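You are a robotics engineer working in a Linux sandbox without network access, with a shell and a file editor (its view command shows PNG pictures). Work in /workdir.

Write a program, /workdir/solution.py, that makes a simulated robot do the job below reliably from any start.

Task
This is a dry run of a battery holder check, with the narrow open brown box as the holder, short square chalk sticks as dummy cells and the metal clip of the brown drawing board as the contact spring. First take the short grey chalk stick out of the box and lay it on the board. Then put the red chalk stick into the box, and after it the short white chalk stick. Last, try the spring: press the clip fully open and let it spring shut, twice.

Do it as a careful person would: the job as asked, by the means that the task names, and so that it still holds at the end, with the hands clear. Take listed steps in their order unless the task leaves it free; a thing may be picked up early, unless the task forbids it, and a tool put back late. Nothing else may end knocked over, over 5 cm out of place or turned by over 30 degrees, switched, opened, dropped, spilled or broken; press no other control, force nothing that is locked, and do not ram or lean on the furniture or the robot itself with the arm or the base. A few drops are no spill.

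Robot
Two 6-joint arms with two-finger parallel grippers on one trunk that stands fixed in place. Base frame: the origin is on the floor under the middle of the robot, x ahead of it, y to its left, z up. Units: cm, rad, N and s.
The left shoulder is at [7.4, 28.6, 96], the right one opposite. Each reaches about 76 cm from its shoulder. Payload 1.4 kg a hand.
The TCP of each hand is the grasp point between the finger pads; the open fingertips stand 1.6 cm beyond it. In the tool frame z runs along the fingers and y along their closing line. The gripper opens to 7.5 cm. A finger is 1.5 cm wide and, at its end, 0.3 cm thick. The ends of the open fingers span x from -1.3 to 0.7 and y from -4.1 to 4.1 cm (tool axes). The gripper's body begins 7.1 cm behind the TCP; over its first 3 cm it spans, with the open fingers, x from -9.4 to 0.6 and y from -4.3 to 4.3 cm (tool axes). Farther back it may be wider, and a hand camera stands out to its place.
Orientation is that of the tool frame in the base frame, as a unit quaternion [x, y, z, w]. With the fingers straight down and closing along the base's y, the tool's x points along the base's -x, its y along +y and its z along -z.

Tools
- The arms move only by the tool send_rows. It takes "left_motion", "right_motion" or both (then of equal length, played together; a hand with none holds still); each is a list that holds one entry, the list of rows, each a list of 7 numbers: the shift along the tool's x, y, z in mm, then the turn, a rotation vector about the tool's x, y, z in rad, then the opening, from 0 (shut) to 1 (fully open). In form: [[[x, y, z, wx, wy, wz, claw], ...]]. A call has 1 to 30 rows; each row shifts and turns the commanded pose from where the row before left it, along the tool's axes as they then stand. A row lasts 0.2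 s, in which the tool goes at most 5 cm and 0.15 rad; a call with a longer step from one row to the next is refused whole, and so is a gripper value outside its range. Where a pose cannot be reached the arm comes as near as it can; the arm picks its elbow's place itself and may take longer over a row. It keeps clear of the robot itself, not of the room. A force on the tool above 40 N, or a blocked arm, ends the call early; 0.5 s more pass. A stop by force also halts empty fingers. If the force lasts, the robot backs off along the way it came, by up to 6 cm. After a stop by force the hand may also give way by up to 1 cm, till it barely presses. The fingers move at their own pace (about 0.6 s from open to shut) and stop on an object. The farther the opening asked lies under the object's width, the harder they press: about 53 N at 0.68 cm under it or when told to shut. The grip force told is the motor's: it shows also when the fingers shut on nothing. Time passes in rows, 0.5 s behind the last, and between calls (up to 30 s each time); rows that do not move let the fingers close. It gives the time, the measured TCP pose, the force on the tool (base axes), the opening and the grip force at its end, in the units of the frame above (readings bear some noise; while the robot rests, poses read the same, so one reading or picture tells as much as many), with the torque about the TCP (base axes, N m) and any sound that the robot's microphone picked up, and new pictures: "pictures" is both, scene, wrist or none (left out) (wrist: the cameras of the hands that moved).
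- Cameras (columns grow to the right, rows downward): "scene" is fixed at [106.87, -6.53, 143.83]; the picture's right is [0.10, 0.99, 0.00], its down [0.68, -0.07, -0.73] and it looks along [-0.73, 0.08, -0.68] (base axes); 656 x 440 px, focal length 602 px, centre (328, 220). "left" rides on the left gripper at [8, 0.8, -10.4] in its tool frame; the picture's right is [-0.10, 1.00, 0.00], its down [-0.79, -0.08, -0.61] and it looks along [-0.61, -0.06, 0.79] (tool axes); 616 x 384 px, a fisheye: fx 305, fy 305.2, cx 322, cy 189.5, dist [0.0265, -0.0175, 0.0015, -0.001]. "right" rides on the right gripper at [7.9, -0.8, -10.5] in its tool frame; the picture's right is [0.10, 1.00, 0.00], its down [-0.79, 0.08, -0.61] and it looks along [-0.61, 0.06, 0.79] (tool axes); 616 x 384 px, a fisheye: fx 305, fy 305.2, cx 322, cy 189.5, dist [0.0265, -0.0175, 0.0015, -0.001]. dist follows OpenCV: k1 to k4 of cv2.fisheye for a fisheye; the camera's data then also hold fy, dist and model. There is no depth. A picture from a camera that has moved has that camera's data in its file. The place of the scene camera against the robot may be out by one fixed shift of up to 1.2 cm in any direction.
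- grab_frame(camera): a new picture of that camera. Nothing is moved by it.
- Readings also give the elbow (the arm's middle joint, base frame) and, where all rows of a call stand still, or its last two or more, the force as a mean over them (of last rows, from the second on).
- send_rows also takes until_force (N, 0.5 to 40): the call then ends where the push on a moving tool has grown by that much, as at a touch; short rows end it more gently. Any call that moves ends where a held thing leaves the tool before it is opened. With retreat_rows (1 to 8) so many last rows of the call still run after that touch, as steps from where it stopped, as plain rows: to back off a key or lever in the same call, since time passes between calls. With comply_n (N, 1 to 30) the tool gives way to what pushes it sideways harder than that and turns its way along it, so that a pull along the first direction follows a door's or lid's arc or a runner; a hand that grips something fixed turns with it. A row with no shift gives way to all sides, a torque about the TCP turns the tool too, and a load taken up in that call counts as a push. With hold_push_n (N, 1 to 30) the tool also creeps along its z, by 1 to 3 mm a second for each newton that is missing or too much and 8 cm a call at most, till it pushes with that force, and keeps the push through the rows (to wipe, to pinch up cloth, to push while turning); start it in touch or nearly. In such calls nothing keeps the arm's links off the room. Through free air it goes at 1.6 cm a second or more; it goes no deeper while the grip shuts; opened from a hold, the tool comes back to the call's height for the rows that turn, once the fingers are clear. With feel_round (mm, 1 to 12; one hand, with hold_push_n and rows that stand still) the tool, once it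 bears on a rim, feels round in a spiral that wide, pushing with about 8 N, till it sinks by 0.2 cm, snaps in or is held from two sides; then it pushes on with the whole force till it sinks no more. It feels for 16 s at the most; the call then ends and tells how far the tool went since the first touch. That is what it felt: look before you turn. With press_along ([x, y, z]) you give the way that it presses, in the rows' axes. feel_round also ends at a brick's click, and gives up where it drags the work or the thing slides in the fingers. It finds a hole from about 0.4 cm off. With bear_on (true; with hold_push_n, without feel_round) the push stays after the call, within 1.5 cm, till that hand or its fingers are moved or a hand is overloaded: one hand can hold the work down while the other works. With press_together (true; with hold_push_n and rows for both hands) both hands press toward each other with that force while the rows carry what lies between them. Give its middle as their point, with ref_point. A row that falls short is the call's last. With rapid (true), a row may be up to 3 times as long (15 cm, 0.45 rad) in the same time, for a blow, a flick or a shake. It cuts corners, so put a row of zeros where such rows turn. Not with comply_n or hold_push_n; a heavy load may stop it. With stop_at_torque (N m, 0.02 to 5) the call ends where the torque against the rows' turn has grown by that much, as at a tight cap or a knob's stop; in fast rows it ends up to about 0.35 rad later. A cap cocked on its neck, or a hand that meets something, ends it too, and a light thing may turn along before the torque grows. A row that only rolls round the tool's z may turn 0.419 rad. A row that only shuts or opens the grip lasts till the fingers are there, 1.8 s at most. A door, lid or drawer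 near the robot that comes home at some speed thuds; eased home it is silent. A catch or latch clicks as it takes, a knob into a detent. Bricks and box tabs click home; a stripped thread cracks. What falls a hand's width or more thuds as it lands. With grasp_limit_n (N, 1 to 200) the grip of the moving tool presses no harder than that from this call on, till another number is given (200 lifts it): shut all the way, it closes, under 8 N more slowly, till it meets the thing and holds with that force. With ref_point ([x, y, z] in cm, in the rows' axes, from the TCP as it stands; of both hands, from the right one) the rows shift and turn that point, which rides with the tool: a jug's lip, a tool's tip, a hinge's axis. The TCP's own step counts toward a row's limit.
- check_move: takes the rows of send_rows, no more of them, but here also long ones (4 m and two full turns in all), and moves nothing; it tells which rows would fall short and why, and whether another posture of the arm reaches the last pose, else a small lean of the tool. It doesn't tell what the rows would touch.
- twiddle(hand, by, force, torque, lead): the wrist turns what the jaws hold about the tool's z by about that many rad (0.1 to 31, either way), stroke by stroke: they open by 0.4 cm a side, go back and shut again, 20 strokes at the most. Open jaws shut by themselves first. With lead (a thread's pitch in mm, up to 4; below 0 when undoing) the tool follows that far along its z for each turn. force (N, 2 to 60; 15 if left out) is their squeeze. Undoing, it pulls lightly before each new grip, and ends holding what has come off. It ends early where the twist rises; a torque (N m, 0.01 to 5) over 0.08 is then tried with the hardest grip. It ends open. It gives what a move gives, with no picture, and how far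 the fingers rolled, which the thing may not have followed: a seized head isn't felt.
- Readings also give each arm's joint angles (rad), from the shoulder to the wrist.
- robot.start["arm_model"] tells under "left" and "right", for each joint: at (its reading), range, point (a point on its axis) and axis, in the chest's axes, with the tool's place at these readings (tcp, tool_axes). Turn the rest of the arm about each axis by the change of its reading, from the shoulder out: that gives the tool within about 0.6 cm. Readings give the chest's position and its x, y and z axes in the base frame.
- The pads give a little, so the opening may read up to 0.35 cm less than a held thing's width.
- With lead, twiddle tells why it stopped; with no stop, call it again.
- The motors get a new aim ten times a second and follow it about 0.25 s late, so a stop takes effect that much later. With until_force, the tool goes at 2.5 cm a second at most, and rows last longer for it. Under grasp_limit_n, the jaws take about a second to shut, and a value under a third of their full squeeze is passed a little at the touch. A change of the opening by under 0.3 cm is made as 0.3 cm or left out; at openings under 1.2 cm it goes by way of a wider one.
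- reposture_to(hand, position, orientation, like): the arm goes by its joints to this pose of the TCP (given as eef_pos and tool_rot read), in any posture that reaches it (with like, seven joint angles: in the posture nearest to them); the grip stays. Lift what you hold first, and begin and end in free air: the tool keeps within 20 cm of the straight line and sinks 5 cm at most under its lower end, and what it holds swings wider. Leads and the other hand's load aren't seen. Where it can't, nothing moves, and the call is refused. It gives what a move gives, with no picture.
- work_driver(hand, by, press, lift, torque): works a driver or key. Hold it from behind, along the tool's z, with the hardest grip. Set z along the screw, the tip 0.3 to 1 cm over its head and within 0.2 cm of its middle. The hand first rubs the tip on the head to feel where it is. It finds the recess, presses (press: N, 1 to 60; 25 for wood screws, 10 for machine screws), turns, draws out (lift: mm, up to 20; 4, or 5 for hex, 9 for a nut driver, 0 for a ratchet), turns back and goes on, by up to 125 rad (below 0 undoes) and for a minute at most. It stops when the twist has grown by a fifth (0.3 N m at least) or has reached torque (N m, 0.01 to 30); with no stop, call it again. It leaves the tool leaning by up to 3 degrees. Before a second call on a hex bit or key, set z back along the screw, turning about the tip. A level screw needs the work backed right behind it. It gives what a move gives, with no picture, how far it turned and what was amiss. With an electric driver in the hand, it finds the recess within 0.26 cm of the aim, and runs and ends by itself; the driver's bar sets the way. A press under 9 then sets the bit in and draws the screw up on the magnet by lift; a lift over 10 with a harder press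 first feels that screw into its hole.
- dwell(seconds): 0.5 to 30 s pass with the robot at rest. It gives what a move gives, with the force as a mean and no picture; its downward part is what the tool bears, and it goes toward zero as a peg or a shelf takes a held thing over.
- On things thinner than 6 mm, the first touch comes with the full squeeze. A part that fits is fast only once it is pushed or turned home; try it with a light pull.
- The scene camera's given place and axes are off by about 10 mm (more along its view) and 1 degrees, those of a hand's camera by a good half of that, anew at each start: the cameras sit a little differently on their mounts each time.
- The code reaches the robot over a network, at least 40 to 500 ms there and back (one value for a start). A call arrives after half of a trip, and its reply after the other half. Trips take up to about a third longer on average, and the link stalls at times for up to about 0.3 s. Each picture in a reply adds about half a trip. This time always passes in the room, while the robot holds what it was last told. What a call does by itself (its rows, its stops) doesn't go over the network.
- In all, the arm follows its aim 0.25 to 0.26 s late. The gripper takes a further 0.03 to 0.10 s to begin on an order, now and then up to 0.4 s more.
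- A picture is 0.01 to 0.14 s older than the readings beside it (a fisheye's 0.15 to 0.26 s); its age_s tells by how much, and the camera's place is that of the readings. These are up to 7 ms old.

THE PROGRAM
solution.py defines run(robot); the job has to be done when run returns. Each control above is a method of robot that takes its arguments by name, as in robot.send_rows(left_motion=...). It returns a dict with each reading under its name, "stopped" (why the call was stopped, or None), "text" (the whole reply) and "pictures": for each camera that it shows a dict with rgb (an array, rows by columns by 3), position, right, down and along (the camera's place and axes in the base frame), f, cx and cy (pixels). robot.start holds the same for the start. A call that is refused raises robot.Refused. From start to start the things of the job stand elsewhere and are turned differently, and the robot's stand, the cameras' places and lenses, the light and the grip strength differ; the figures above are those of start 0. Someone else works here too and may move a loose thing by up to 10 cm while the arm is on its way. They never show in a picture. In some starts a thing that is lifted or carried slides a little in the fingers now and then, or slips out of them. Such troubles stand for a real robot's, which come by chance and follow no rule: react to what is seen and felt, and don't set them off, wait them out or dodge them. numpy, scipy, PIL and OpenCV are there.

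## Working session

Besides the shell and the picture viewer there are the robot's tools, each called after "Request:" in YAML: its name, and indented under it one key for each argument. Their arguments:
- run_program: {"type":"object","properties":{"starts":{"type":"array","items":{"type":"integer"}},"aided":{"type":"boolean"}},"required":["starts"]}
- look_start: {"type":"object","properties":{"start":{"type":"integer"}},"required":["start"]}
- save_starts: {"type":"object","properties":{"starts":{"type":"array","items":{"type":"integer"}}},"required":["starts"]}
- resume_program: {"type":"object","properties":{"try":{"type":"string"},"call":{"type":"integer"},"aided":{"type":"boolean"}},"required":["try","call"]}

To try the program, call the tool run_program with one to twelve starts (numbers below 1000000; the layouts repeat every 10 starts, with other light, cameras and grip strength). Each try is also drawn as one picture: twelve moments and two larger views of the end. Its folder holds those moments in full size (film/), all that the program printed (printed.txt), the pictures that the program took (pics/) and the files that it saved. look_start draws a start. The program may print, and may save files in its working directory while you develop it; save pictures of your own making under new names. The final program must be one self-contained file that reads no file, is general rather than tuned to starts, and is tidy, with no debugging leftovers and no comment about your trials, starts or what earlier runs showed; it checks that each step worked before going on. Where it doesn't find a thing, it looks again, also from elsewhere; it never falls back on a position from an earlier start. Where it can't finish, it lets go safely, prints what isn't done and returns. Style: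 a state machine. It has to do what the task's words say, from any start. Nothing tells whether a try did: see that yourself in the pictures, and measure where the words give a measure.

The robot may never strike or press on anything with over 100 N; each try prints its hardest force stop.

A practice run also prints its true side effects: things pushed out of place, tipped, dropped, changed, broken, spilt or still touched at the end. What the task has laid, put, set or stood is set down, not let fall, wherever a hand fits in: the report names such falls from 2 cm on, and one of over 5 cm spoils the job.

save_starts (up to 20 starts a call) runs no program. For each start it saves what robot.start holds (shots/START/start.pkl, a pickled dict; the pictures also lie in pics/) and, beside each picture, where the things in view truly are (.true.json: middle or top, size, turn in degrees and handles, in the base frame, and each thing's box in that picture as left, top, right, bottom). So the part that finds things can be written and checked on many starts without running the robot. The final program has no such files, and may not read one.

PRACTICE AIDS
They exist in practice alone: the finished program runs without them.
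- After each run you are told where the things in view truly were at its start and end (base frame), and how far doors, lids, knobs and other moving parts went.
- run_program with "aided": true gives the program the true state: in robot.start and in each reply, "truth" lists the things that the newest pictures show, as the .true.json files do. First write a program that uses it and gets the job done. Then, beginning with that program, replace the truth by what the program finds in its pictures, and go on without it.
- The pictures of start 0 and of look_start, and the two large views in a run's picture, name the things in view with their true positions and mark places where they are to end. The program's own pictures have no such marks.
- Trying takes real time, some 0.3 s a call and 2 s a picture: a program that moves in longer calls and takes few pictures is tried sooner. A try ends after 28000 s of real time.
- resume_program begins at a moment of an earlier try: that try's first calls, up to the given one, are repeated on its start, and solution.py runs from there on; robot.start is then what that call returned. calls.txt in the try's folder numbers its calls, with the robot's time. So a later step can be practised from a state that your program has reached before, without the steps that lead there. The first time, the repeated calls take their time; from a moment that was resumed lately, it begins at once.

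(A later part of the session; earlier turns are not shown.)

```bash
cd /workdir && cat src/b_views.py
```

```text
# ---------------------------------------------------------------------------------- pictures

class View:
    """A picture with its camera model and the best estimate of where it was taken from."""

    FISHEYE_RIM = 1.04

    def __init__(self, picture, side=None, q=None, opening=None):
        self.rgb, self.side, self.q, self.opening = picture["rgb"], side, q, opening
        self.focal = np.array([picture["f"], picture.get("fy", picture["f"])])
        self.centre = np.array([picture["cx"], picture["cy"]]) - 0.5
        self.distortion = picture["dist"] if picture.get("model") == "fisheye" else None
        self.told_place = np.array(picture["position"], float)
        self.told_axes = nearest_rotation(np.array([picture["right"], picture["down"], picture["along"]]).T)
        self.place, self.axes = self.told_place, self.told_axes
        self.tcp = self.tool = None
        self.own = np.zeros(6)  # shift and turn of this picture that the arm's model does not explain
        self.shown = np.ones(self.rgb.shape[:2], np.float32)

    def project(self, points):
        local = (points - self.place) @ self.axes
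        if self.distortion is None:
            scale = 1 / np.maximum(local[..., 2], 1e-3)
        else:
            off_axis = np.maximum(np.hypot(local[..., 0], local[..., 1]), 1e-9)
            angle = np.arctan2(off_axis, local[..., 2])
            bent = angle * np.polyval([*self.distortion[::-1], 1.0], np.minimum(angle, self.FISHEYE_RIM) ** 2)
            scale = bent / off_axis
        return self.centre + self.focal * local[..., :2] * scale[..., None]

    def sample(self, points, *images):
        """Values of the images at a 2-d array of points; zero outside the picture."""
        pixels = self.project(points).astype(np.float32)
        return [cv2.remap(image, pixels, None, cv2.INTER_LINEAR) for image in images]

    def mask_hand(self):
        """Marks what the fingers, the hand's body and the fisheye's dark rim cover."""
        self.shown[:] = 0
        cv2.circle(self.shown, np.int32(self.centre), int(self.FISHEYE_RIM * self.focal[0]), 1, -1)
        parts = [finger[i:i + 2].reshape(-1, 3) for finger in finger_sections(self.opening) for i in range(5)]
        parts += [cuboid(10.0, 1.0, 3.5) + [-4.3, y, -9.3] for y in np.arange(-5.0, 5.5)]
        for part in parts:
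            hull = cv2.convexHull(np.int32(np.round(self.project(self.tcp + part @ self.tool.T))))
            cv2.fillConvexPoly(self.shown, hull, 0)
            cv2.polylines(self.shown, [hull], True, 0, 5)

    def balanced(self):
        """The picture's red, green and blue, smoothed and freed of the cast that its neutral parts show."""
        rgb = cv2.GaussianBlur(self.rgb.astype(np.float32), (0, 0), 0.7) + 6
        lit = rgb[(rgb[..., 1] > 70) & (rgb.max(2) < 250)]
        tints, cast = np.log(lit / lit[:, 1:2]), np.float32([0.03, 0.0, -0.05])
        for width in (0.25, 0.12):
            neutral = np.abs(tints - cast).sum(1) < width
            if neutral.sum() > 500:
                cast = np.median(tints[neutral], axis=0)
        return cv2.split(rgb * np.exp(-cast))

    @cached_property
    def colours(self):
        """How well each pixel fits each kind of surface, from 0 to 1."""
        r, g, b = self.balanced()
        redness, yellowness = np.log(r / g), np.log(g / b)
        sure = (yellowness > 0.85) & (redness < 0.47) & (r > 70)
        table_r, table_gb = (np.median(r[sure]), np.median((g - b)[sure])) if sure.sum() > 500 else (185.0, 110.0)
        red = ramp(redness, 0.41, 0.58) * (1 - ramp(g / table_r, 0.47, 0.62))
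        plain = 1 - ramp(redness + yellowness, 0.14, 0.32)
        glare = np.maximum(ramp(r / table_r, 0.8, 0.92), ramp((g - b) / table_gb, 0.33, 0.48))
        wood, light = (1 - red) * (1 - plain), b / table_r
        return {"table": wood * np.maximum(ramp(yellowness, 0.55, 0.85), glare),
                "brown": wood * (1 - ramp(yellowness, 0.4, 1.1)) * (1 - glare),
                "red": red,
                "metal": plain,
                "white": plain * ramp(light, 0.54, 0.75),
                "grey": plain * ramp(light, 0.16, 0.27) * (1 - ramp(light, 0.92, 1.08))}

    def grain(self, grid):
        """The table's fine pattern on a grid of points, and where it can be trusted."""
        green, table, shown = self.sample(grid, self.rgb[..., 1].astype(np.float32), self.colours["table"], self.shown)
        cm_per_pixel = ((grid - self.place) ** 2).sum(-1) / (self.place[2] - grid[..., 2]) / self.focal[0]
        good = cv2.erode(np.float32((table > 0.5) & (shown > 0.99) & (cm_per_pixel < 0.32)), np.ones((5, 5)))
        level = np.log(green + 10) * good
        fine, coarse = (cv2.GaussianBlur(level, (0, 0), s) / (cv2.GaussianBlur(good, (0, 0), s) + 1e-6)
                        for s in (1.2, 6))
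        return np.clip(fine - coarse, -0.1, 0.1) * good, good


def peak_offset(scores):
    """Sub-pixel offset of a correlation's peak from its middle, and its sharpness; None if there is no clear one."""
    i, j = np.unravel_index(scores.argmax(), scores.shape)
    if scores[i, j] < 0.55 or min(i, j) == 0 or max(i, j) == len(scores) - 1:
        return None
    near = scores[i - 1:i + 2, j - 1:j + 2].astype(float)
    slope = np.array([near[2, 1] - near[0, 1], near[1, 2] - near[1, 0]]) / 2
    twist = (near[2, 2] + near[0, 0] - near[2, 0] - near[0, 2]) / 4
    bend = -np.array([[np.diff(near[:, 1], 2)[0], twist], [twist, np.diff(near[1], 2)[0]]])
    if np.linalg.eigvalsh(bend)[0] < 1e-4:
        return None
    offset = np.array([i, j]) - len(scores) // 2 + np.clip(np.linalg.solve(bend, slope), -1, 1)
    return offset, np.linalg.cholesky(bend / (1.05 - near[1, 1])).T


def match_grain(first, second, table_z, reach):
    """Patches of table seen in both views: their rays in each camera's frame, and their weights."""
    cell, half = 0.1, 20
    grid = flat_grid(first.place + 10 * first.axes[:, 2], 24, cell, table_z)
    (one, one_good), (two, two_good) = first.grain(grid), second.grain(grid)
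    wide = half + int(reach / cell)
    found = []
    for i, j in itertools.product(range(wide, len(grid) - wide, half), repeat=2):
        patch = np.s_[i - half:i + half, j - half:j + half]
        if min(one_good[patch].mean(), two_good[patch].mean()) > 0.8:
            around = two[i - wide:i + wide, j - wide:j + wide]
            peak = peak_offset(cv2.matchTemplate(around, one[patch], cv2.TM_CCOEFF_NORMED))
            if peak:
                found.append((grid[i, j], grid[i, j] + cell * np.r_[peak[0], 0], peak[1] * 3 / cell))
    if len(found) < 8:
        return None
    here, there, weights = map(np.array, zip(*found))
    return (here - first.place) @ first.axes, (there - second.place) @ second.axes, weights


def flat_grid(centre, half_size, cell, z):
    steps = np.arange(-half_size, half_size, cell)
    return np.stack(np.meshgrid(centre[0] + steps, centre[1] + steps, [z], indexing="ij"), -1)[:, :, 0]


def fingertip_pixels(views):
    """The two open fingers' apexes, from pictures in which only the background changes; None if unclear."""
    view = views[-1]
    brightest = np.max([cv2.GaussianBlur(v.rgb[..., 0].astype(np.float32), (0, 0), 0.6) for v in views], axis=0)
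    expected, apexes = view.project(view.tcp + apex_points(view.opening) @ view.tool.T), []
    for x, y in np.int32(expected):
        window = brightest[y - 50:y + 50, x - 50:x + 50]
        finger, background = np.percentile(window, 3), np.median(window[:25])
        _, labels, stats, _ = cv2.connectedComponentsWithStats(np.uint8(window < 0.6 * finger + 0.4 * background))
        if background < 1.5 * finger + 15 or len(stats) < 2:
            return None
        rows, columns = np.nonzero(labels == 1 + stats[1:, cv2.CC_STAT_AREA].argmax())
        top = rows.min()
        column = columns[rows < top + 3].mean()
        pointed = np.sum(rows == top + 3) < 12 and 7 < np.sum(rows == top + 12) < 20
        if top == 0 or abs(column - 50) > 36 or not pointed:
            return None
        apexes.append([x - 50 + column, y - 50 + top - 0.5])
    span, expected_span = complex(*np.diff(apexes, axis=0)[0]), complex(*np.diff(expected, axis=0)[0])
    size, tilt = abs(span / expected_span), np.angle(span / expected_span)
    return np.array(apexes) if abs(size - 1) < 0.15 and abs(tilt) < 0.05 else None


def apex_points(opening):
    return (FINGER_APEX + [0, opening / 2, 0]) * [[1, -1, 1], [1, 1, 1]]


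class Survey:
    """Bundle adjustment of both arms' offsets, the cameras' places and the table's height."""

    ARM_SPREAD = [0.02, 0.03, 0.04, 0.06, 0.06, 0.05] + [0.7] * 3 + [0.012] * 3 + [2.0] * 3
    WRIST_SPREAD = [0.1] * 3 + [0.004] * 3
    SCENE_SPREAD = [1.5] * 3 + [0.025] * 3
    SLOTS = {"left": 1, "right": 16}
    SHARED = 31

    def __init__(self, kinematics):
        self.kinematics, self.scene = kinematics, None
        self.views, self.matches, self.fingertips = [], {}, {}
        self.shared = np.zeros(self.SHARED)  # the table's height, then each arm's fifteen numbers
        self.scene_height = None

    @property
    def table_z(self):
        return TABLE_GUESS + self.shared[0]

    def arm(self, side):
        """Joint offsets, the shift and turn of the camera on its mount, and the shift of the whole arm."""
        return np.split(self.shared[self.SLOTS[side]:self.SLOTS[side] + 15], [6, 9, 12])

    def begin(self, scene):
        self.scene, self.views = scene, [scene]

    def knows(self, side):
        """Whether the fingertips were seen and three of the hand's pictures are tied to others."""
        return side in self.fingertips and len({view for view, _ in self.matches if view.side == side}) >= 3

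    def take_scale(self):
        """Fixes the scene camera's height over the table by how large it sees the board."""
        for guess in candidates(self.scene, BOARD, WORK_MIDDLE, WORK_HALF_SIZE + BOARD.length / 2, self.table_z, 1):
            board = fit(self.scene, fit(self.scene, guess, 1.5), 1.5, free_scale=True)
            if board.score > SURE:
                self.scene_height = (self.scene.place[2] - self.table_z) / board.scale
                self.adjust()

    def scene_view(self, picture):
        view = View(picture)
        view.place, view.axes = self.scene.place, self.scene.axes
        return view

    def add(self, view):
        """Ties a wrist picture to the scene picture and to its neighbours."""
        apart = [(np.linalg.norm(other.place - view.place), i) for i, other in enumerate(self.views) if other.side]
        partners = [self.scene] + [self.views[i] for distance, i in sorted(apart) if 2 < distance < 25][:2]
        known = sum(other.side == view.side for other, _ in self.matches)
        self.views.append(view)
        for reach in (7.0, 1.5, 0.5) if known < 4 else (2.0, 0.5):
            for other in partners:
                self.matches.pop((view, other), None)
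                match = match_grain(view, other, self.table_z, reach)
                if match:
                    self.matches[view, other] = match
            misfits = self.adjust()
        for other in partners:
            if misfits.get((view, other), 0) > 1.5:
                del self.matches[view, other]
                self.adjust()
        self.find_fingertips(view.side)
        if known < 12:
            self.take_scale()
        view.mask_hand()

    def find_fingertips(self, side):
        """Fixes the camera's place on the hand by where it sees the fingertips."""
        views = [view for view in self.views if view.side == side and view.opening > FULL_OPENING - 0.1]
        if views[-1:] == self.views[-1:] and (len(views) < 6 or side not in self.fingertips):
            pixels = fingertip_pixels(views)
            if pixels is not None:
                self.fingertips[side] = views[-1], pixels
                self.adjust()

    def pose(self, view):
        """Updates a view's pose. Returns the derivative of its shift and turn by the shared numbers."""
        derivative = np.zeros((6, self.SHARED))
        place, axes = view.told_place, view.told_axes
        if view.side:
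            offsets, shift, twist, arm_shift = self.arm(view.side)
            read_tcp, read_tool = self.kinematics[view.side].forward(view.q)
            tcp, tool, joint_axes, joint_points = self.kinematics[view.side].chain(view.q + offsets)
            place = tcp + tool @ (read_tool.T @ (place - read_tcp) + shift)
            axes = tool @ turn(twist) @ read_tool.T @ axes
            slot = self.SLOTS[view.side]
            derivative[:, slot:slot + 6] = np.vstack([np.cross(joint_axes, place - joint_points).T, joint_axes.T])
            derivative[:, slot + 6:slot + 12] = np.kron(np.eye(2), tool)
            derivative[:3, slot + 12:slot + 15] = np.eye(3)
            place, tcp = place + arm_shift, tcp + arm_shift
            view.tcp, view.tool = place + view.own[:3] + turn(view.own[3:]) @ (tcp - place), turn(view.own[3:]) @ tool
        view.place, view.axes = place + view.own[:3], turn(view.own[3:]) @ axes
        return derivative

    def adjust(self):
        """Robust Gauss-Newton steps over all that was seen. Returns each pair of views' typical misfit."""
        spread = np.concatenate([[2.0], self.ARM_SPREAD * 2]
                                + [self.WRIST_SPREAD if view.side else self.SCENE_SPREAD for view in self.views])
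        columns = {view: self.SHARED + 6 * i + np.arange(6) for i, view in enumerate(self.views)}
        misfits = {}
        for tolerance in (12, 5, 2, 1.2, 1.2):
            derivatives = {view: self.pose(view) for view in self.views}
            terms = list(self.anchors())
            for pair, (*rays, weights) in self.matches.items():
                gap, jacobian = self.table_gap(pair, rays, derivatives)
                gap = np.einsum("nij,nj->ni", weights, gap)
                size = np.linalg.norm(gap, axis=1)
                misfits[pair], trust = np.median(size), 1 / np.hypot(1, size / tolerance)
                jacobian = (weights @ jacobian * trust[:, None, None]).reshape(2 * len(gap), -1)
                terms.append((np.r_[:self.SHARED, columns[pair[0]], columns[pair[1]]],
                              (gap * trust[:, None]).ravel(), jacobian))
            values = np.concatenate([self.shared] + [view.own for view in self.views])
            normal, gradient = np.diag(spread ** -2), values / spread ** 2
            for used, residual, jacobian in terms:
                normal[np.ix_(used, used)] += jacobian.T @ jacobian
                gradient[used] += jacobian.T @ residual
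            values = values - np.linalg.solve(normal, gradient)
            self.shared = values[:self.SHARED]
            for view in self.views:
                view.own = values[columns[view]]
        for view in self.views:
            self.pose(view)
        return misfits

    def table_gap(self, pair, rays, derivatives):
        """How far apart matched rays meet the table, with the derivative by the shared and both views' numbers."""
        gap, shared, own = 0, 0, []
        for view, local, sign in zip(pair, rays, (1, -1)):
            ray = local @ view.axes.T
            slope, drop = ray / ray[:, 2:], self.table_z - view.place[2]
            gap = gap + sign * (view.place + slope * drop)[:, :2]
            by_shift = sign * (np.eye(3) - slope[:, :, None] * UP)[:, :2]
            own.append(np.concatenate([by_shift, -by_shift @ skew(slope * drop)], axis=2))
            shared = shared + own[-1] @ derivatives[view]
            shared[:, :, 0] += sign * slope[:, :2]
        return gap, np.concatenate([shared] + own, axis=2)

    def anchors(self):
        """The board's size, the hands' read places and the fingertips' pixels, as (columns, residual, derivative)."""
        for view in self.views[1:]:
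            spread, kinematics = 1.5, self.kinematics[view.side]
            offsets, *_, arm_shift = self.arm(view.side)
            tcp, _, axes, points = kinematics.chain(view.q + offsets)
            residual = tcp + arm_shift - kinematics.forward(view.q)[0]
            jacobian = np.c_[np.cross(axes, tcp - points).T, np.eye(3)]
            yield self.SLOTS[view.side] + np.r_[:6, 12:15], residual / spread, jacobian / spread
        if self.scene_height:
            spread = 0.3
            residual = self.scene.place[2] - self.table_z - self.scene_height
            yield [0, self.SHARED + 2], np.array([residual]) / spread, np.array([[-1.0, 1.0]]) / spread
        for side, (view, pixels) in self.fingertips.items():
            spread, step = 0.7, 1e-3
            tips = view.tcp + apex_points(view.opening) @ view.tool.T
            seen = view.project(tips)
            motions = [np.tile(axis, (2, 1)) for axis in view.tool.T]
            motions += [np.cross(axis, tips - view.place) for axis in view.tool.T]
            jacobian = np.array([(view.project(tips - step * motion) - seen).ravel() / step for motion in motions]).T
            yield self.SLOTS[side] + np.arange(6, 12), (seen - pixels).ravel() / spread, jacobian / spread
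```

```bash
cd /workdir && cat src/c_things.py
```

```text
# ------------------------------------------------------------------------------------ things

@dataclass(frozen=True)
class Kind:
    name: str
    colour: str
    length: float
    width: float
    height: float
    slack: float = 0.4  # how far its outline may be off and still count as a match


STICK_SIDE = 0.63
GREY = Kind("grey stick", "grey", 4.7, STICK_SIDE, STICK_SIDE)
RED = Kind("red stick", "red", 6.5, STICK_SIDE, STICK_SIDE)
WHITE = Kind("white stick", "white", 5.6, STICK_SIDE, STICK_SIDE)
STICKS = (GREY, RED, WHITE)
BOX = Kind("box", "brown", 15.0, 5.0, 1.8, slack=0.6)
BOARD = Kind("board", "brown", 35.0, 25.0, 0.4, slack=1.0)
BOX_WALL = 0.15
HOMES = {GREY: BOARD, RED: BOX, WHITE: BOX}

# The clip, in the board's frame.
CLIP_PARTS = [(14.5, 0.0, 5.0, 9.0, 1.9), (16.7, 0.0, 1.8, 5.8, 3.3)]  # x, y, length, width, height: jaw and tail
CLIP_TOUCH = (17.25, 0.0, 3.25)
CLIP_STROKE = (0.62, 1.25)  # how far the tail's edge goes outward and down
JAW_WIDTH, JAW_SHUT, JAW_RISE = 9.0, 1.3, 1.15


@dataclass(frozen=True, eq=False)
class Thing:
    """A block that lies flat, with the middle of its underside at `foot` and its length along `yaw`."""

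    kind: Kind
    foot: np.ndarray
    yaw: float
    score: float = 0.0
    seen: float = 0.0
    scale: float = 1.0
    shaded: bool = False  # whether only its top shows its colour

    def world(self, local):
        return self.foot + np.asarray(local) @ turn(self.yaw * UP).T

    def local(self, points):
        return (points - self.foot) @ turn(self.yaw * UP)

    def at_height(self, z):
        return replace(self, foot=np.r_[self.foot[:2], z])

    def corners(self):
        return self.world(self.scale * cuboid(self.kind.length, self.kind.width, self.kind.height))

    def inset(self, points):
        """How far inside the footprint the points lie; negative outside."""
        return ([self.kind.length / 2, self.kind.width / 2] - np.abs(self.local(points)[..., :2])).min(-1)

    def gap(self, points):
        """Distance from the block of the nearest of the points; negative if one is inside or under it."""
        local = self.local(points)
        beyond = np.c_[np.abs(local[:, :2]) - [self.kind.length / 2, self.kind.width / 2],
                       local[:, 2] - self.kind.height]
        return (np.linalg.norm(np.maximum(beyond, 0), axis=1) + np.minimum(beyond.max(1), 0)).min()

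    def part(self, x, y, length, width, height):
        return Thing(Kind("part", "", length, width, height), self.world([x, y, 0]), self.yaw)


def outline(view, thing):
    """Points around a thing's coloured outline as the view sees it, all at one height, with outward normals."""
    corners = thing.corners()[1::2] if thing.shaded else thing.corners()
    level = (corners[:, 2].min() + corners[:, 2].max()) / 2
    flat = view.place + (corners - view.place) * ((view.place[2] - level) / (view.place[2] - corners[:, 2:]))
    hull = flat[cv2.convexHull(np.float32(flat[:, :2]), returnPoints=False).ravel()]
    edges = np.roll(hull, -1, axis=0) - hull
    lengths = np.linalg.norm(edges, axis=1)
    points, normals = [], []
    for start, edge, length in zip(hull, edges, lengths):
        if length > 0.015 * lengths.sum():
            count = max(5, int(120 * length / lengths.sum()))
            points.append(start + np.linspace(0.12, 0.88, count)[:, None] * edge)
            normals.append(np.tile(np.cross(edge, UP) / length, (count, 1)))
    return np.vstack(points), np.vstack(normals)


def hidden(view, thing, points, box):
    """Which points of a thing's outline the clip or a wall of the box may hide from the view."""
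    if thing.kind is BOARD:
        return np.abs(thing.local(points)[:, 1]) < JAW_WIDTH / 2 + 1
    if box is None:
        return np.zeros(len(points), bool)
    rim_z = box.foot[2] + BOX.height
    at_rim = points + (view.place - points) * ((rim_z - points[:, 2:]) / (view.place[2] - points[:, 2:]))
    return np.where(box.inset(points) > -0.3, box.inset(at_rim) < 0.35, box.inset(at_rim) > -0.2)


def fit(view, thing, reach, box=None, free_scale=False):
    """Moves a thing till its outline lies on the edges of its colour, and scores the match."""
    colour = view.colours[thing.kind.colour]
    band = 0.25 if thing.kind.width < 1 else 0.4
    cell = band / 6
    for span in np.maximum(reach * np.array([1, 1, 0.5, 0.3, 0.2]), 0.3):
        points, normals = outline(view, thing)
        steps = cell * np.arange(-round(span / cell) - 6, round(span / cell) + 7)
        value, shown = view.sample(points[:, None] + steps[:, None] * normals[:, None], colour, view.shown)
        drop = cv2.filter2D(value, -1, np.float32([[1, 2, 3, 4, 5, 6, 0, -6, -5, -4, -3, -2, -1]]) / 21)
        drop = (drop * (cv2.erode(shown, np.ones((1, 13))) > 0.99) * (1 - 0.25 * (steps / span) ** 2))[:, 6:-6]
        offset = steps[6:-6][drop.argmax(1)]
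        used = (drop.max(1) > 0.22) & ~hidden(view, thing, points, box)
        arms = points - thing.foot
        rows = np.c_[normals[:, :2], np.cross(arms, normals)[:, 2], (arms * normals).sum(1) * free_scale][used]
        change = np.zeros(4)
        for tolerance in span * np.array([2, 0.6, 0.3, 0.2]):
            weighted = rows.T / (1 + ((offset[used] - rows @ change) / tolerance) ** 2)
            change = np.linalg.solve(weighted @ rows + np.diag([0.3, 0.3, 1, 1]), weighted @ offset[used])
        thing = replace(thing, foot=thing.foot + [*change[:2], 0], yaw=thing.yaw + change[2],
                        scale=thing.scale * (1 + change[3]))
    return scored(view, thing, box)


def scored(view, thing, box=None):
    """The thing with how much of its outline the view shows, and how well its four sides match there."""
    points, normals = outline(view, thing)
    steps = np.maximum(thing.kind.slack * np.array([-2, -1, 1]), -thing.kind.width / 2)
    value, shown = view.sample(points[:, None] + steps[:, None] * normals[:, None],
                               view.colours[thing.kind.colour], view.shown)
    known = (shown.min(1) > 0.99) & ~hidden(view, thing, points, box)
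    sides = np.round((np.arctan2(normals[:, 1], normals[:, 0]) - thing.yaw) / (np.pi / 2)) % 4
    contrast = value[:, :2].max(1) - value[:, 2]
    matches = [contrast[side].mean() for side in known & (sides == np.arange(4)[:, None]) if side.sum() > 2] or [0.0]
    return replace(thing, score=0.6 * np.mean(matches) + 0.4 * min(matches), seen=known.mean())


def candidates(view, kind, middle, half_size, table_z, count=4):
    """The places in a square of the table that look most like the kind of thing."""
    cell, ring = (0.2, 0.6) if kind.width < 1 else (kind.length / 35, kind.length / 10)
    grid = flat_grid(middle, half_size, cell, table_z + kind.height / 2)
    value, shown = view.sample(grid, view.colours[kind.colour], view.shown)
    signed = (2 * value - 1) * shown
    size = int((np.hypot(kind.length, kind.width) / 2 + 2 * ring) / cell)
    stencil = np.stack(np.meshgrid(*[cell * np.arange(-size, size + 1)] * 2, [0], indexing="ij"), -1)[:, :, 0]
    yaws, scores = np.linspace(0, np.pi, 30, endpoint=False), []
    for yaw in yaws:
        inset = Thing(kind, np.zeros(3), yaw).inset(stencil)
        inside, around = inset >= 0, (inset < -ring / 2) & (inset > -1.5 * ring)
        kernel = np.float32(inside / inside.sum() - around / around.sum())
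        scores.append(cv2.filter2D(signed, -1, kernel, borderType=cv2.BORDER_CONSTANT))
    best, best_yaw = np.max(scores, axis=0), yaws[np.argmax(scores, axis=0)]
    for _ in range(count):
        at = np.unravel_index(best.argmax(), best.shape)
        if best[at] > 0.6:
            yield Thing(kind, np.r_[grid[at][:2], table_z], best_yaw[at])
        best[np.linalg.norm(grid - grid[at], axis=-1) < kind.length / 2] = 0


def board_grid(board, along, across, height):
    return board.world(np.stack(np.meshgrid(along, across, [height], indexing="ij"), -1)[:, :, 0])


def facing_clip(view, board):
    """The board, turned so that its yaw points to the end that shows more metal."""
    def metal(turned):
        return view.sample(board_grid(turned, np.arange(12.5, 16, 0.5), np.arange(-3, 3.5), 1.0),
                           view.colours["metal"])[0].mean()

    return max((board, replace(board, yaw=wrap(board.yaw + np.pi))), key=metal)


def jaw_height(view, board):
    """How high the clip's jaw stands over the table, from how wide it looks to a camera above it."""
    cell = 0.04
    grid = board_grid(board, np.arange(10.0, 16.0, 0.1), np.arange(-8.0, 8.0, cell), JAW_SHUT)
    metal, = view.sample(grid, view.colours["metal"] * view.shown)
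    width = max(np.sort((metal > 0.5).sum(1))[-3:].mean() * cell, cell)
    camera = view.place[2] - board.foot[2]
    return camera - (camera - JAW_SHUT) * JAW_WIDTH / width
```

```bash
cd /workdir && cat src/d_arm.py
```

```text
# -------------------------------------------------------------------------------------- arms

class Setback(Exception):
    """A step did not work and has to be tried again."""


@dataclass(frozen=True, eq=False)
class Stance:
    """Where the point between the fingertips is to be, and how the hand is to stand there."""

    tip: np.ndarray
    heading: float
    pitch: float = 0.0
    roll: float = 0.0

    @property
    def tool(self):
        return attitude(self.heading, self.pitch, self.roll)

    def moved(self, shift):
        return replace(self, tip=self.tip + shift)

    def at_height(self, z):
        return self.moved((z - self.tip[2]) * UP)

    def fingers(self, opening):
        """Points all over the fingers' lower ends."""
        sections = finger_sections(opening)[:, :4]
        rings = np.concatenate(np.linspace(sections[:, :-1], sections[:, 1:], 6), axis=1)
        points = np.linspace(rings[:, :, :2], rings[:, :, 2:], 6).reshape(-1, 3)
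        return self.tip + (points - TIP) @ self.tool.T

    def resting_on(self, z, opening):
        return self.moved((z - self.fingers(opening)[:, 2].min()) * UP)


class Arm:
    """One arm, steered by the true pose of its fingertips, with its joints' friction made up for."""

    FRICTION = np.radians([0.17, 0.8, 0.4, 0.25, 0.2, 0.3])  # how far each joint trails its aim
    STIFFNESS = np.array([8000, 8000, 8000, 1000, 1000, 1000])  # N cm for each rad
    MAX_SWING, MAX_PITCH = 1.8, 0.8
    LEANS = sorted(itertools.product(np.arange(0, 0.75, 0.06), np.arange(0, 0.55, 0.06)),
                   key=lambda lean: np.hypot(lean[0], 1.6 * lean[1]))

    def __init__(self, robot, side, survey):
        self.robot, self.side, self.survey = robot, side, survey
        self.kinematics = survey.kinematics[side]
        self.outside = 1 if side == "left" else -1
        self.read(robot.start)
        self.aim, self.aim_known, self.claw = self.q, False, FULL_OPENING
        self.own_shift = np.zeros(3)  # what the last picture added to the arm's model
        self.stance = Stance(self.tip, 0.0)

    def read(self, reply):
        self.reply = reply
        self.q = np.array(reply[f"{self.side}_joint angles"])[self.kinematics.joints]
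        self.opening, self.squeeze = reply[f"{self.side}_gripper_width"], reply[f"{self.side}_grasp_force"]

    @property
    def offsets(self):
        return self.survey.arm(self.side)[0]

    @property
    def shift(self):
        return self.survey.arm(self.side)[3] + self.own_shift

    @property
    def tip(self):
        return self.pose(self.q)[0]

    def pose(self, q):
        tcp, tool = self.kinematics.forward(q + self.offsets)
        return tcp + tool @ TIP + self.shift, tool

    def solve(self, stance):
        seed, bearing = self.q.copy(), self.kinematics.bearing(stance.tip)
        seed[[0, 5]] = self.kinematics.axes[0, 2] * np.array([bearing, wrap(bearing - stance.heading)])
        return self.kinematics.inverse(stance.tip - self.shift - stance.tool @ TIP, stance.tool, seed, self.offsets)

    def swing(self, stance):
        """How far the hand is turned against the arm."""
        return wrap(self.kinematics.bearing(stance.tip) - stance.heading)

    def leanings(self, stance):
        """The stance with ever more lean away from the shoulder."""
        for pitch, roll in self.LEANS:
            if stance.pitch + pitch < self.MAX_PITCH:
                yield replace(stance, pitch=stance.pitch + pitch,
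                              roll=stance.roll + np.copysign(roll, self.swing(stance)))

    def reaching(self, stance):
        """The stance with the least lean that brings it, and the way up from it, well into reach; or None."""
        if abs(self.swing(stance)) > self.MAX_SWING:
            return None
        return next((leaned for leaned in self.leanings(stance)
                     if all(self.solve(leaned.moved(rise * UP)) is not None for rise in (LOW_HOVER, 0.0))), None)

    def joints_for(self, stance):
        for q in map(self.solve, self.leanings(stance)):
            if q is not None:
                return q
        raise Setback(f"a pose is out of the {self.side} arm's reach")

    def is_over(self, stance):
        return np.linalg.norm((stance.tip - self.tip)[:2]) < 0.8 and abs(stance.heading - self.stance.heading) < 0.15

    def path(self, first, last, speed):
        """Joint angles, row by row, that take the fingertips along a straight line."""
        (start, start_tool), (end, end_tool) = self.pose(first), self.pose(last)
        angle = max(np.linalg.norm(turn_vector(end_tool @ start_tool.T)), np.abs(last - first).max() / 1.2)
        count = int(np.ceil(max(np.linalg.norm(end - start) / (speed * ROW_TIME), angle / 0.11, 1)))
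        for share in np.arange(1, count + 1) / count:
            q = first + share * (last - first)
            for _ in range(4):
                tcp, tool, axes, points = self.kinematics.chain(q + self.offsets)
                tip = tcp + tool @ TIP
                error = start + share * (end - start) - tip - self.shift
                q = q + np.linalg.pinv(np.cross(axes, tip - points).T) @ error
                q = np.clip(q, self.kinematics.low, self.kinematics.high)
            yield q

    def eased(self, aims):
        """The aims, with more put between those that lie too far apart for one row."""
        for first, last in zip([self.aim] + aims, aims):
            (start, start_tool), (end, end_tool) = self.kinematics.forward(first), self.kinematics.forward(last)
            size = max(np.linalg.norm(end - start) / 4.0, np.linalg.norm(turn_vector(end_tool @ start_tool.T)) / 0.135)
            yield from np.linspace(first, last, int(size) + 2)[1:]

    def send(self, aims, **options):
        """Plays joint aims as rows. Raises Setback if the arm is stopped."""
        aims = list(self.eased(aims))
        while aims:
            rows, poses = [], [self.kinematics.forward(aim) for aim in [self.aim] + aims[:30]]
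            for (start, start_tool), (end, end_tool) in zip(poses, poses[1:]):
                step = np.r_[10 * (end - start) @ start_tool, turn_vector(start_tool.T @ end_tool)]
                rows.append([*step.tolist(), self.claw / FULL_OPENING])
            self.read(self.robot.send_rows(**{f"{self.side}_motion": [rows]}, **options))
            self.aim, aims = aims[:30][-1], aims[30:]
            if self.reply["stopped"] or "out of reach" in self.reply["text"]:
                self.aim_known = False
            if self.reply["stopped"]:
                self.aim, self.stance = self.q, replace(self.stance, tip=self.tip)
                raise Setback(self.reply["stopped"])

    def go(self, *stances, speed=12.0, opening=None):
        """Moves through the stances on straight lines and comes to rest."""
        self.claw = self.claw if opening is None else opening
        q, lead, aims = self.q, np.clip(self.aim - self.q, -self.FRICTION, self.FRICTION), []
        for goal in [self.joints_for(stance) for stance in stances]:
            for step in self.path(q, goal, speed):
                lead = np.clip(lead + 5 * (step - q), -self.FRICTION, self.FRICTION)
                q = step
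                aims.append(q + lead)
        self.stance = stances[-1]
        self.send(aims + aims[-1:])

    def travel(self, stance, level, **options):
        """Goes from free air to a stance, crossing no lower than the given height."""
        if not self.aim_known:
            self.settle_aim()
        way = []
        if np.linalg.norm((stance.tip - self.tip)[:2]) > 2 or abs(stance.heading - self.stance.heading) > 0.3:
            ends = (replace(self.stance, tip=self.tip), stance)
            way = [end.at_height(level) for end in ends if end.tip[2] < level - 0.3]
        self.go(*way, stance, **options)

    def bear(self, stance, force):
        """Aims at a stance, and beyond it by as much as makes the fingertips push straight down with the force."""
        q = self.joints_for(stance)
        tcp, tool, axes, points = self.kinematics.chain(q + self.offsets)
        torques = np.cross(axes, tcp + tool @ TIP - points) @ (-force * UP)
        self.send(list(np.linspace(self.aim, q + torques / self.STIFFNESS, 4)[1:]))

    def touch_down(self, stance):
        """Lowers the fingertips till they bear lightly on what is under them. Returns how far above the stance."""
        self.go(stance.moved(0.8 * UP), stance.moved(-0.2 * UP), speed=4.0)
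        for _ in range(3):
            z = min(self.tip[2], stance.tip[2])
            self.bear(stance.at_height(z), TOUCH_FORCE)
            if self.tip[2] > z - 0.45:
                break
        return self.tip[2] - stance.tip[2]

    def let_up(self):
        self.send([self.q])

    def set_opening(self, opening):
        self.claw = opening
        self.send([self.aim])

    def pinch(self):
        """Closes just to a stick's width, again and again till the fingers bear on it: chalk takes little more."""
        for opening in PINCH_OPENINGS:
            self.set_opening(LOOSE_OPENING)
            self.set_opening(opening)
            if self.squeeze > PINCH_FORCE or self.opening < STICK_SIDE - 0.04:
                return

    def rise(self, z, **options):
        """Goes straight up to a height, and makes up for it if the arm hangs short of it."""
        here = replace(self.stance, tip=self.tip)
        self.go(here.at_height(max(z, here.tip[2])), **options)
        if self.tip[2] < z - 0.4:
            self.send([self.aim + self.joints_for(self.stance) - self.q] * 2)

    def settle_aim(self):
        """Makes the commanded pose known again by an absolute move to where the hand is."""
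        tcp, tool = self.kinematics.forward(self.q)
        self.aim, like = self.q, np.zeros(7)
        like[self.kinematics.joints] = self.q
        self.read(self.robot.reposture_to(hand=self.side, position=tcp.tolist(), like=like.tolist(),
                                          orientation=Rotation.from_matrix(tool).as_quat().tolist()))
        self.aim_known = True

    def park(self):
        rest = Stance(self.kinematics.points[0] + [19, 10 * self.outside, 5], 0.0)
        if np.linalg.norm(self.tip - rest.tip) > 3:
            self.travel(rest, self.survey.table_z + 10, speed=15.0, opening=FULL_OPENING)

    def picture(self):
        """A picture from the resting hand, placed by the arm's model."""
        self.send([self.aim], pictures="wrist")
        view = View(self.reply["pictures"][self.side], self.side, self.q, self.opening)
        self.survey.pose(view)
        view.mask_hand()
        return view

    def surveyed_picture(self):
        """A picture whose place is refined by the table's grain, and the hand's with it."""
        view = self.picture()
        self.survey.add(view)
        self.own_shift = self.own_shift + view.tcp + view.tool @ TIP - self.tip
        return view
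```

```bash
cd /workdir && cat src/e_bench.py
```

```text
# ------------------------------------------------------------------------ what lies where

class Bench:
    """The latest known places of the things on the table. The board's yaw points to its clip."""

    def __init__(self, survey):
        self.survey, self.things = survey, {}
        self.held, self.confirmed = None, set()  # the stick in the hand; what the last picture showed beyond doubt

    def support_z(self, point):
        rises = [rise for kind, rise in ((BOX, BOX_WALL), (BOARD, BOARD.height))
                 if kind in self.things and self.things[kind].inset(point) > 0]
        return self.survey.table_z + max(rises, default=0.0)

    def refit(self, view, thing, reach):
        if thing.kind not in STICKS:
            return fit(view, thing.at_height(self.survey.table_z), reach)
        thing = thing.at_height(self.support_z(thing.foot))
        box = self.things.get(BOX)
        fits = [fit(view, replace(thing, shaded=shaded), reach, box) for shaded in (False, True)]
        stick = max(fits, key=lambda fitted: fitted.score - 0.2 * fitted.shaded)
        inside = scored(view, self.within_walls(stick), box)
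        return inside if inside.score > stick.score - 0.25 else stick

    def within_walls(self, stick):
        """A stick in the box, moved as far as it takes to lie between the walls, which may hide its ends."""
        box = self.things.get(BOX)
        if box is None or box.inset(stick.foot) < 0.3:
            return stick
        room = np.array([BOX.length, BOX.width]) / 2 - BOX_WALL
        askew = wrap(stick.yaw - box.yaw - np.pi / 2, np.pi)
        if stick.kind is GREY and abs(askew) < 0.15:
            stick = replace(stick, yaw=stick.yaw - askew)
        middle = box.local(stick.foot)
        play = np.maximum(room - (box.local(stick.corners()) - middle)[:, :2].max(0), 0)
        return replace(stick, foot=box.world([*np.clip(middle[:2], -play, play), middle[2]]))

    def sightings(self, view, kind, middle, half_size):
        """What looks like the kind of thing in a square of the table, the most convincing first."""
        found = [self.refit(view, guess, 0.6 if kind in STICKS else 1.5)
                 for guess in candidates(view, kind, middle, half_size, self.survey.table_z)]
        if kind is BOARD:
            found = [facing_clip(view, board) for board in found]
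        found = [thing for thing in found if thing.score > LIKELY and thing.seen > 0.3 and self.plausible(thing)]
        return sorted(found, key=lambda thing: -thing.score)

    def plausible(self, thing):
        if min(arm.radius(thing.foot) for arm in self.survey.kinematics.values()) > FARTHEST:
            return False
        if thing.kind not in STICKS:
            return True
        on_clip = thing.kind is not RED and any(part.inset(thing.foot) > -0.5 for part in self.clip_parts())
        return not on_clip and all(other.inset(thing.foot) < 0 for other in self.other_sticks(thing.kind)
                                   if other.score > SURE)

    def update(self, view):
        """Follows the things that a wrist picture shows well, and forgets those that have left their place."""
        self.confirmed.clear()
        for kind in (BOARD, BOX, *STICKS):
            thing = self.things.get(kind)
            if thing is None or kind is self.held or np.linalg.norm((thing.foot - view.place)[:2]) > 20 + kind.length / 2:
                continue
            fitted = self.refit(view, thing, 1.2)
            if fitted.seen < (0.4 if kind in STICKS else 0.15):
                continue
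            if fitted.score > SURE:
                self.confirm(fitted)
            elif not self.discover(view, kind, thing.foot, 14) and fitted.seen > 0.7 and fitted.score < LIKELY:
                del self.things[kind]

    def discover(self, view, kind, middle, half_size):
        """Takes the thing's place from a picture if that is beyond doubt."""
        for thing in self.sightings(view, kind, middle, half_size + kind.length / 2)[:1]:
            if thing.score > SURE and thing.seen > 0.45:
                self.confirm(thing)
                return True
        return False

    def confirm(self, thing):
        self.things[thing.kind] = thing
        self.confirmed.add(thing.kind)

    def shows_home(self, view, kind, point):
        """Whether the picture bears out that a stick's home is at the point. The board's edges may be out of sight."""
        if HOMES[kind] is BOX:
            return BOX in self.confirmed
        brown, shown = view.sample(flat_grid(point, 4, 0.5, point[2]), view.colours["brown"], view.shown)
        DEBUG("brown", (brown * shown).sum() / shown.sum(), shown.mean())
        return (brown * shown).sum() > 0.6 * shown.sum()

    def other_sticks(self, kind):
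        return [self.things[other] for other in STICKS if other is not kind and other in self.things]

    def clip_parts(self):
        return [self.things[BOARD].part(*part) for part in CLIP_PARTS] if BOARD in self.things else []

    def obstacles(self, kind):
        """All that stands up around a stick."""
        things = self.other_sticks(kind) + self.clip_parts()
        if BOX in self.things:
            x, y = (BOX.length - BOX_WALL) / 2, (BOX.width - BOX_WALL) / 2
            things += [self.things[BOX].part(sign * x, 0, BOX_WALL, BOX.width, BOX.height) for sign in (-1, 1)]
            things += [self.things[BOX].part(0, sign * y, BOX.length, BOX_WALL, BOX.height) for sign in (-1, 1)]
        return things

    def in_place(self, kind):
        """Whether a stick lies wholly in or on what it is meant for."""
        stick, home = self.things.get(kind), self.things.get(HOMES[kind])
        if stick is None or home is None:
            return False
        return home.inset(stick.corners()).min() > (1.0 if home.kind is BOARD else -0.1)


def clearance(points, obstacles):
    return min((obstacle.gap(points) for obstacle in obstacles), default=np.inf)


@dataclass(frozen=True)
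class Grip:
    """How to take a stick: `ahead` is how far its middle lies beyond the fingertips."""

    stance: Stance
    opening: float
    ahead: float


def plan_grip(arm, bench, stick):
    """The reachable grip across a stick that leaves the fingers most room."""
    obstacles, options = bench.obstacles(stick.kind), []
    if BOARD in bench.things and bench.things[BOARD].inset(stick.foot) < 0:
        obstacles.append(bench.things[BOARD])
    for heading in (wrap(stick.yaw), wrap(stick.yaw + np.pi)):
        facing = np.cos(heading - arm.kinematics.bearing(stick.foot)) > 0.7
        least_pitch = 0.3 if stick.kind is GREY and facing else 0.0
        middle = arm.reaching(Stance(stick.foot, heading, least_pitch))
        if middle is None:
            continue
        for ahead, opening in itertools.product(np.arange(-1.5, 1.6, 0.25), (2.8, 2.0, 1.5)):
            stance = middle.moved(-ahead * unit(heading)).resting_on(stick.foot[2], opening)
            room = min(clearance(stance.fingers(opening), obstacles), 0.8)
            merit = (room + 0.15 * opening - 0.2 * abs(ahead) - abs(middle.roll)
                     - 0.3 * min(abs(heading - arm.stance.heading), 1.0) + 0.1 * arm.is_over(stance))
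            options.append((merit, Grip(stance, opening, ahead)))
    if not options:
        raise Setback(f"the {stick.kind.name} is out of reach")
    return max(options, key=lambda option: option[0])[1]


def plan_into_box(arm, bench, kind, grip):
    """The stance that lays the held stick along the box, clear of all else and toward one end."""
    box, obstacles, options = bench.things[BOX], bench.obstacles(kind), []
    floor = bench.support_z(box.foot)
    for heading, end in itertools.product((wrap(box.yaw), wrap(box.yaw + np.pi)), (-1, 1)):
        farthest = box.world([4.0 * end, 0, 0]) + [0.7, 0, 0] - grip.ahead * unit(heading)
        leaned = arm.reaching(Stance(farthest, heading, grip.stance.pitch))
        if leaned is None:
            continue
        for along, across in itertools.product(np.arange(0, 4.3, 0.25), np.arange(-1.25, 1.3, 0.25)):
            stick = Thing(kind, box.world([along * end, across, BOX_WALL]), heading)
            stance = replace(leaned, tip=stick.foot - grip.ahead * unit(heading)).resting_on(floor, STICK_SIDE)
            edges = np.linspace(stick.corners()[:4], stick.corners()[4:], 20).reshape(-1, 3)
            rooms = np.array([clearance(edges, obstacles), clearance(stance.fingers(LOOSE_OPENING), obstacles)])
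            merit = (min(rooms.min(), 0.8) + 0.1 * np.minimum(rooms, 1.2).sum() + 0.15 * along * (kind is RED)
                     - 0.5 * abs(leaned.roll) - 3 * (leaned.pitch - grip.stance.pitch)
                     - 0.4 * min(abs(heading - arm.stance.heading), 1.0) + 0.25 * arm.is_over(stance))
            options.append((merit, stance))
    if not options:
        raise Setback("the box is out of reach")
    return max(options, key=lambda option: option[0])[1]


def plan_onto_board(arm, bench, kind, grip):
    """The reachable stance that lays the held stick on the board: right under the hand, or else near the middle."""
    board, obstacles = bench.things[BOARD], bench.obstacles(kind)
    grid = board_grid(board, np.arange(-12, 12.1, 1.5), np.arange(-7.5, 7.6, 1.5), BOARD.height).reshape(-1, 3)
    spots = [bench.things[kind].at_height(grid[0, 2]).foot]
    spots += sorted(grid, key=lambda spot: 0.01 * np.linalg.norm(spot - board.foot) - board.inset(spot))
    spots = [spot for spot in spots if board.inset(spot) > 4.5 and clearance(spot[None], obstacles) > 5.5]
    for more_pitch, spot in itertools.product((0.0, 0.12, 0.25), spots):
        heading = arm.kinematics.bearing(spot)
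        stance = Stance(spot - grip.ahead * unit(heading), heading, grip.stance.pitch + more_pitch)
        if all(arm.solve(stance.moved(shift)) is not None for shift in (LOW_HOVER * UP, unit(heading))):
            return stance.resting_on(spot[2], STICK_SIDE)
    raise Setback("the board is out of reach")


def plan_press(arm, board):
    """The stance that sets the shut fingers on the clip's tail, with the hand's camera over its jaw if it can be."""
    tail = board.world(CLIP_TOUCH)
    bearing = arm.kinematics.bearing(tail)
    stance = arm.reaching(Stance(tail, bearing + np.clip(wrap(board.yaw - bearing), -1.75, 1.75)))
    if stance is None:
        raise Setback("the clip is out of reach")
    return stance
```

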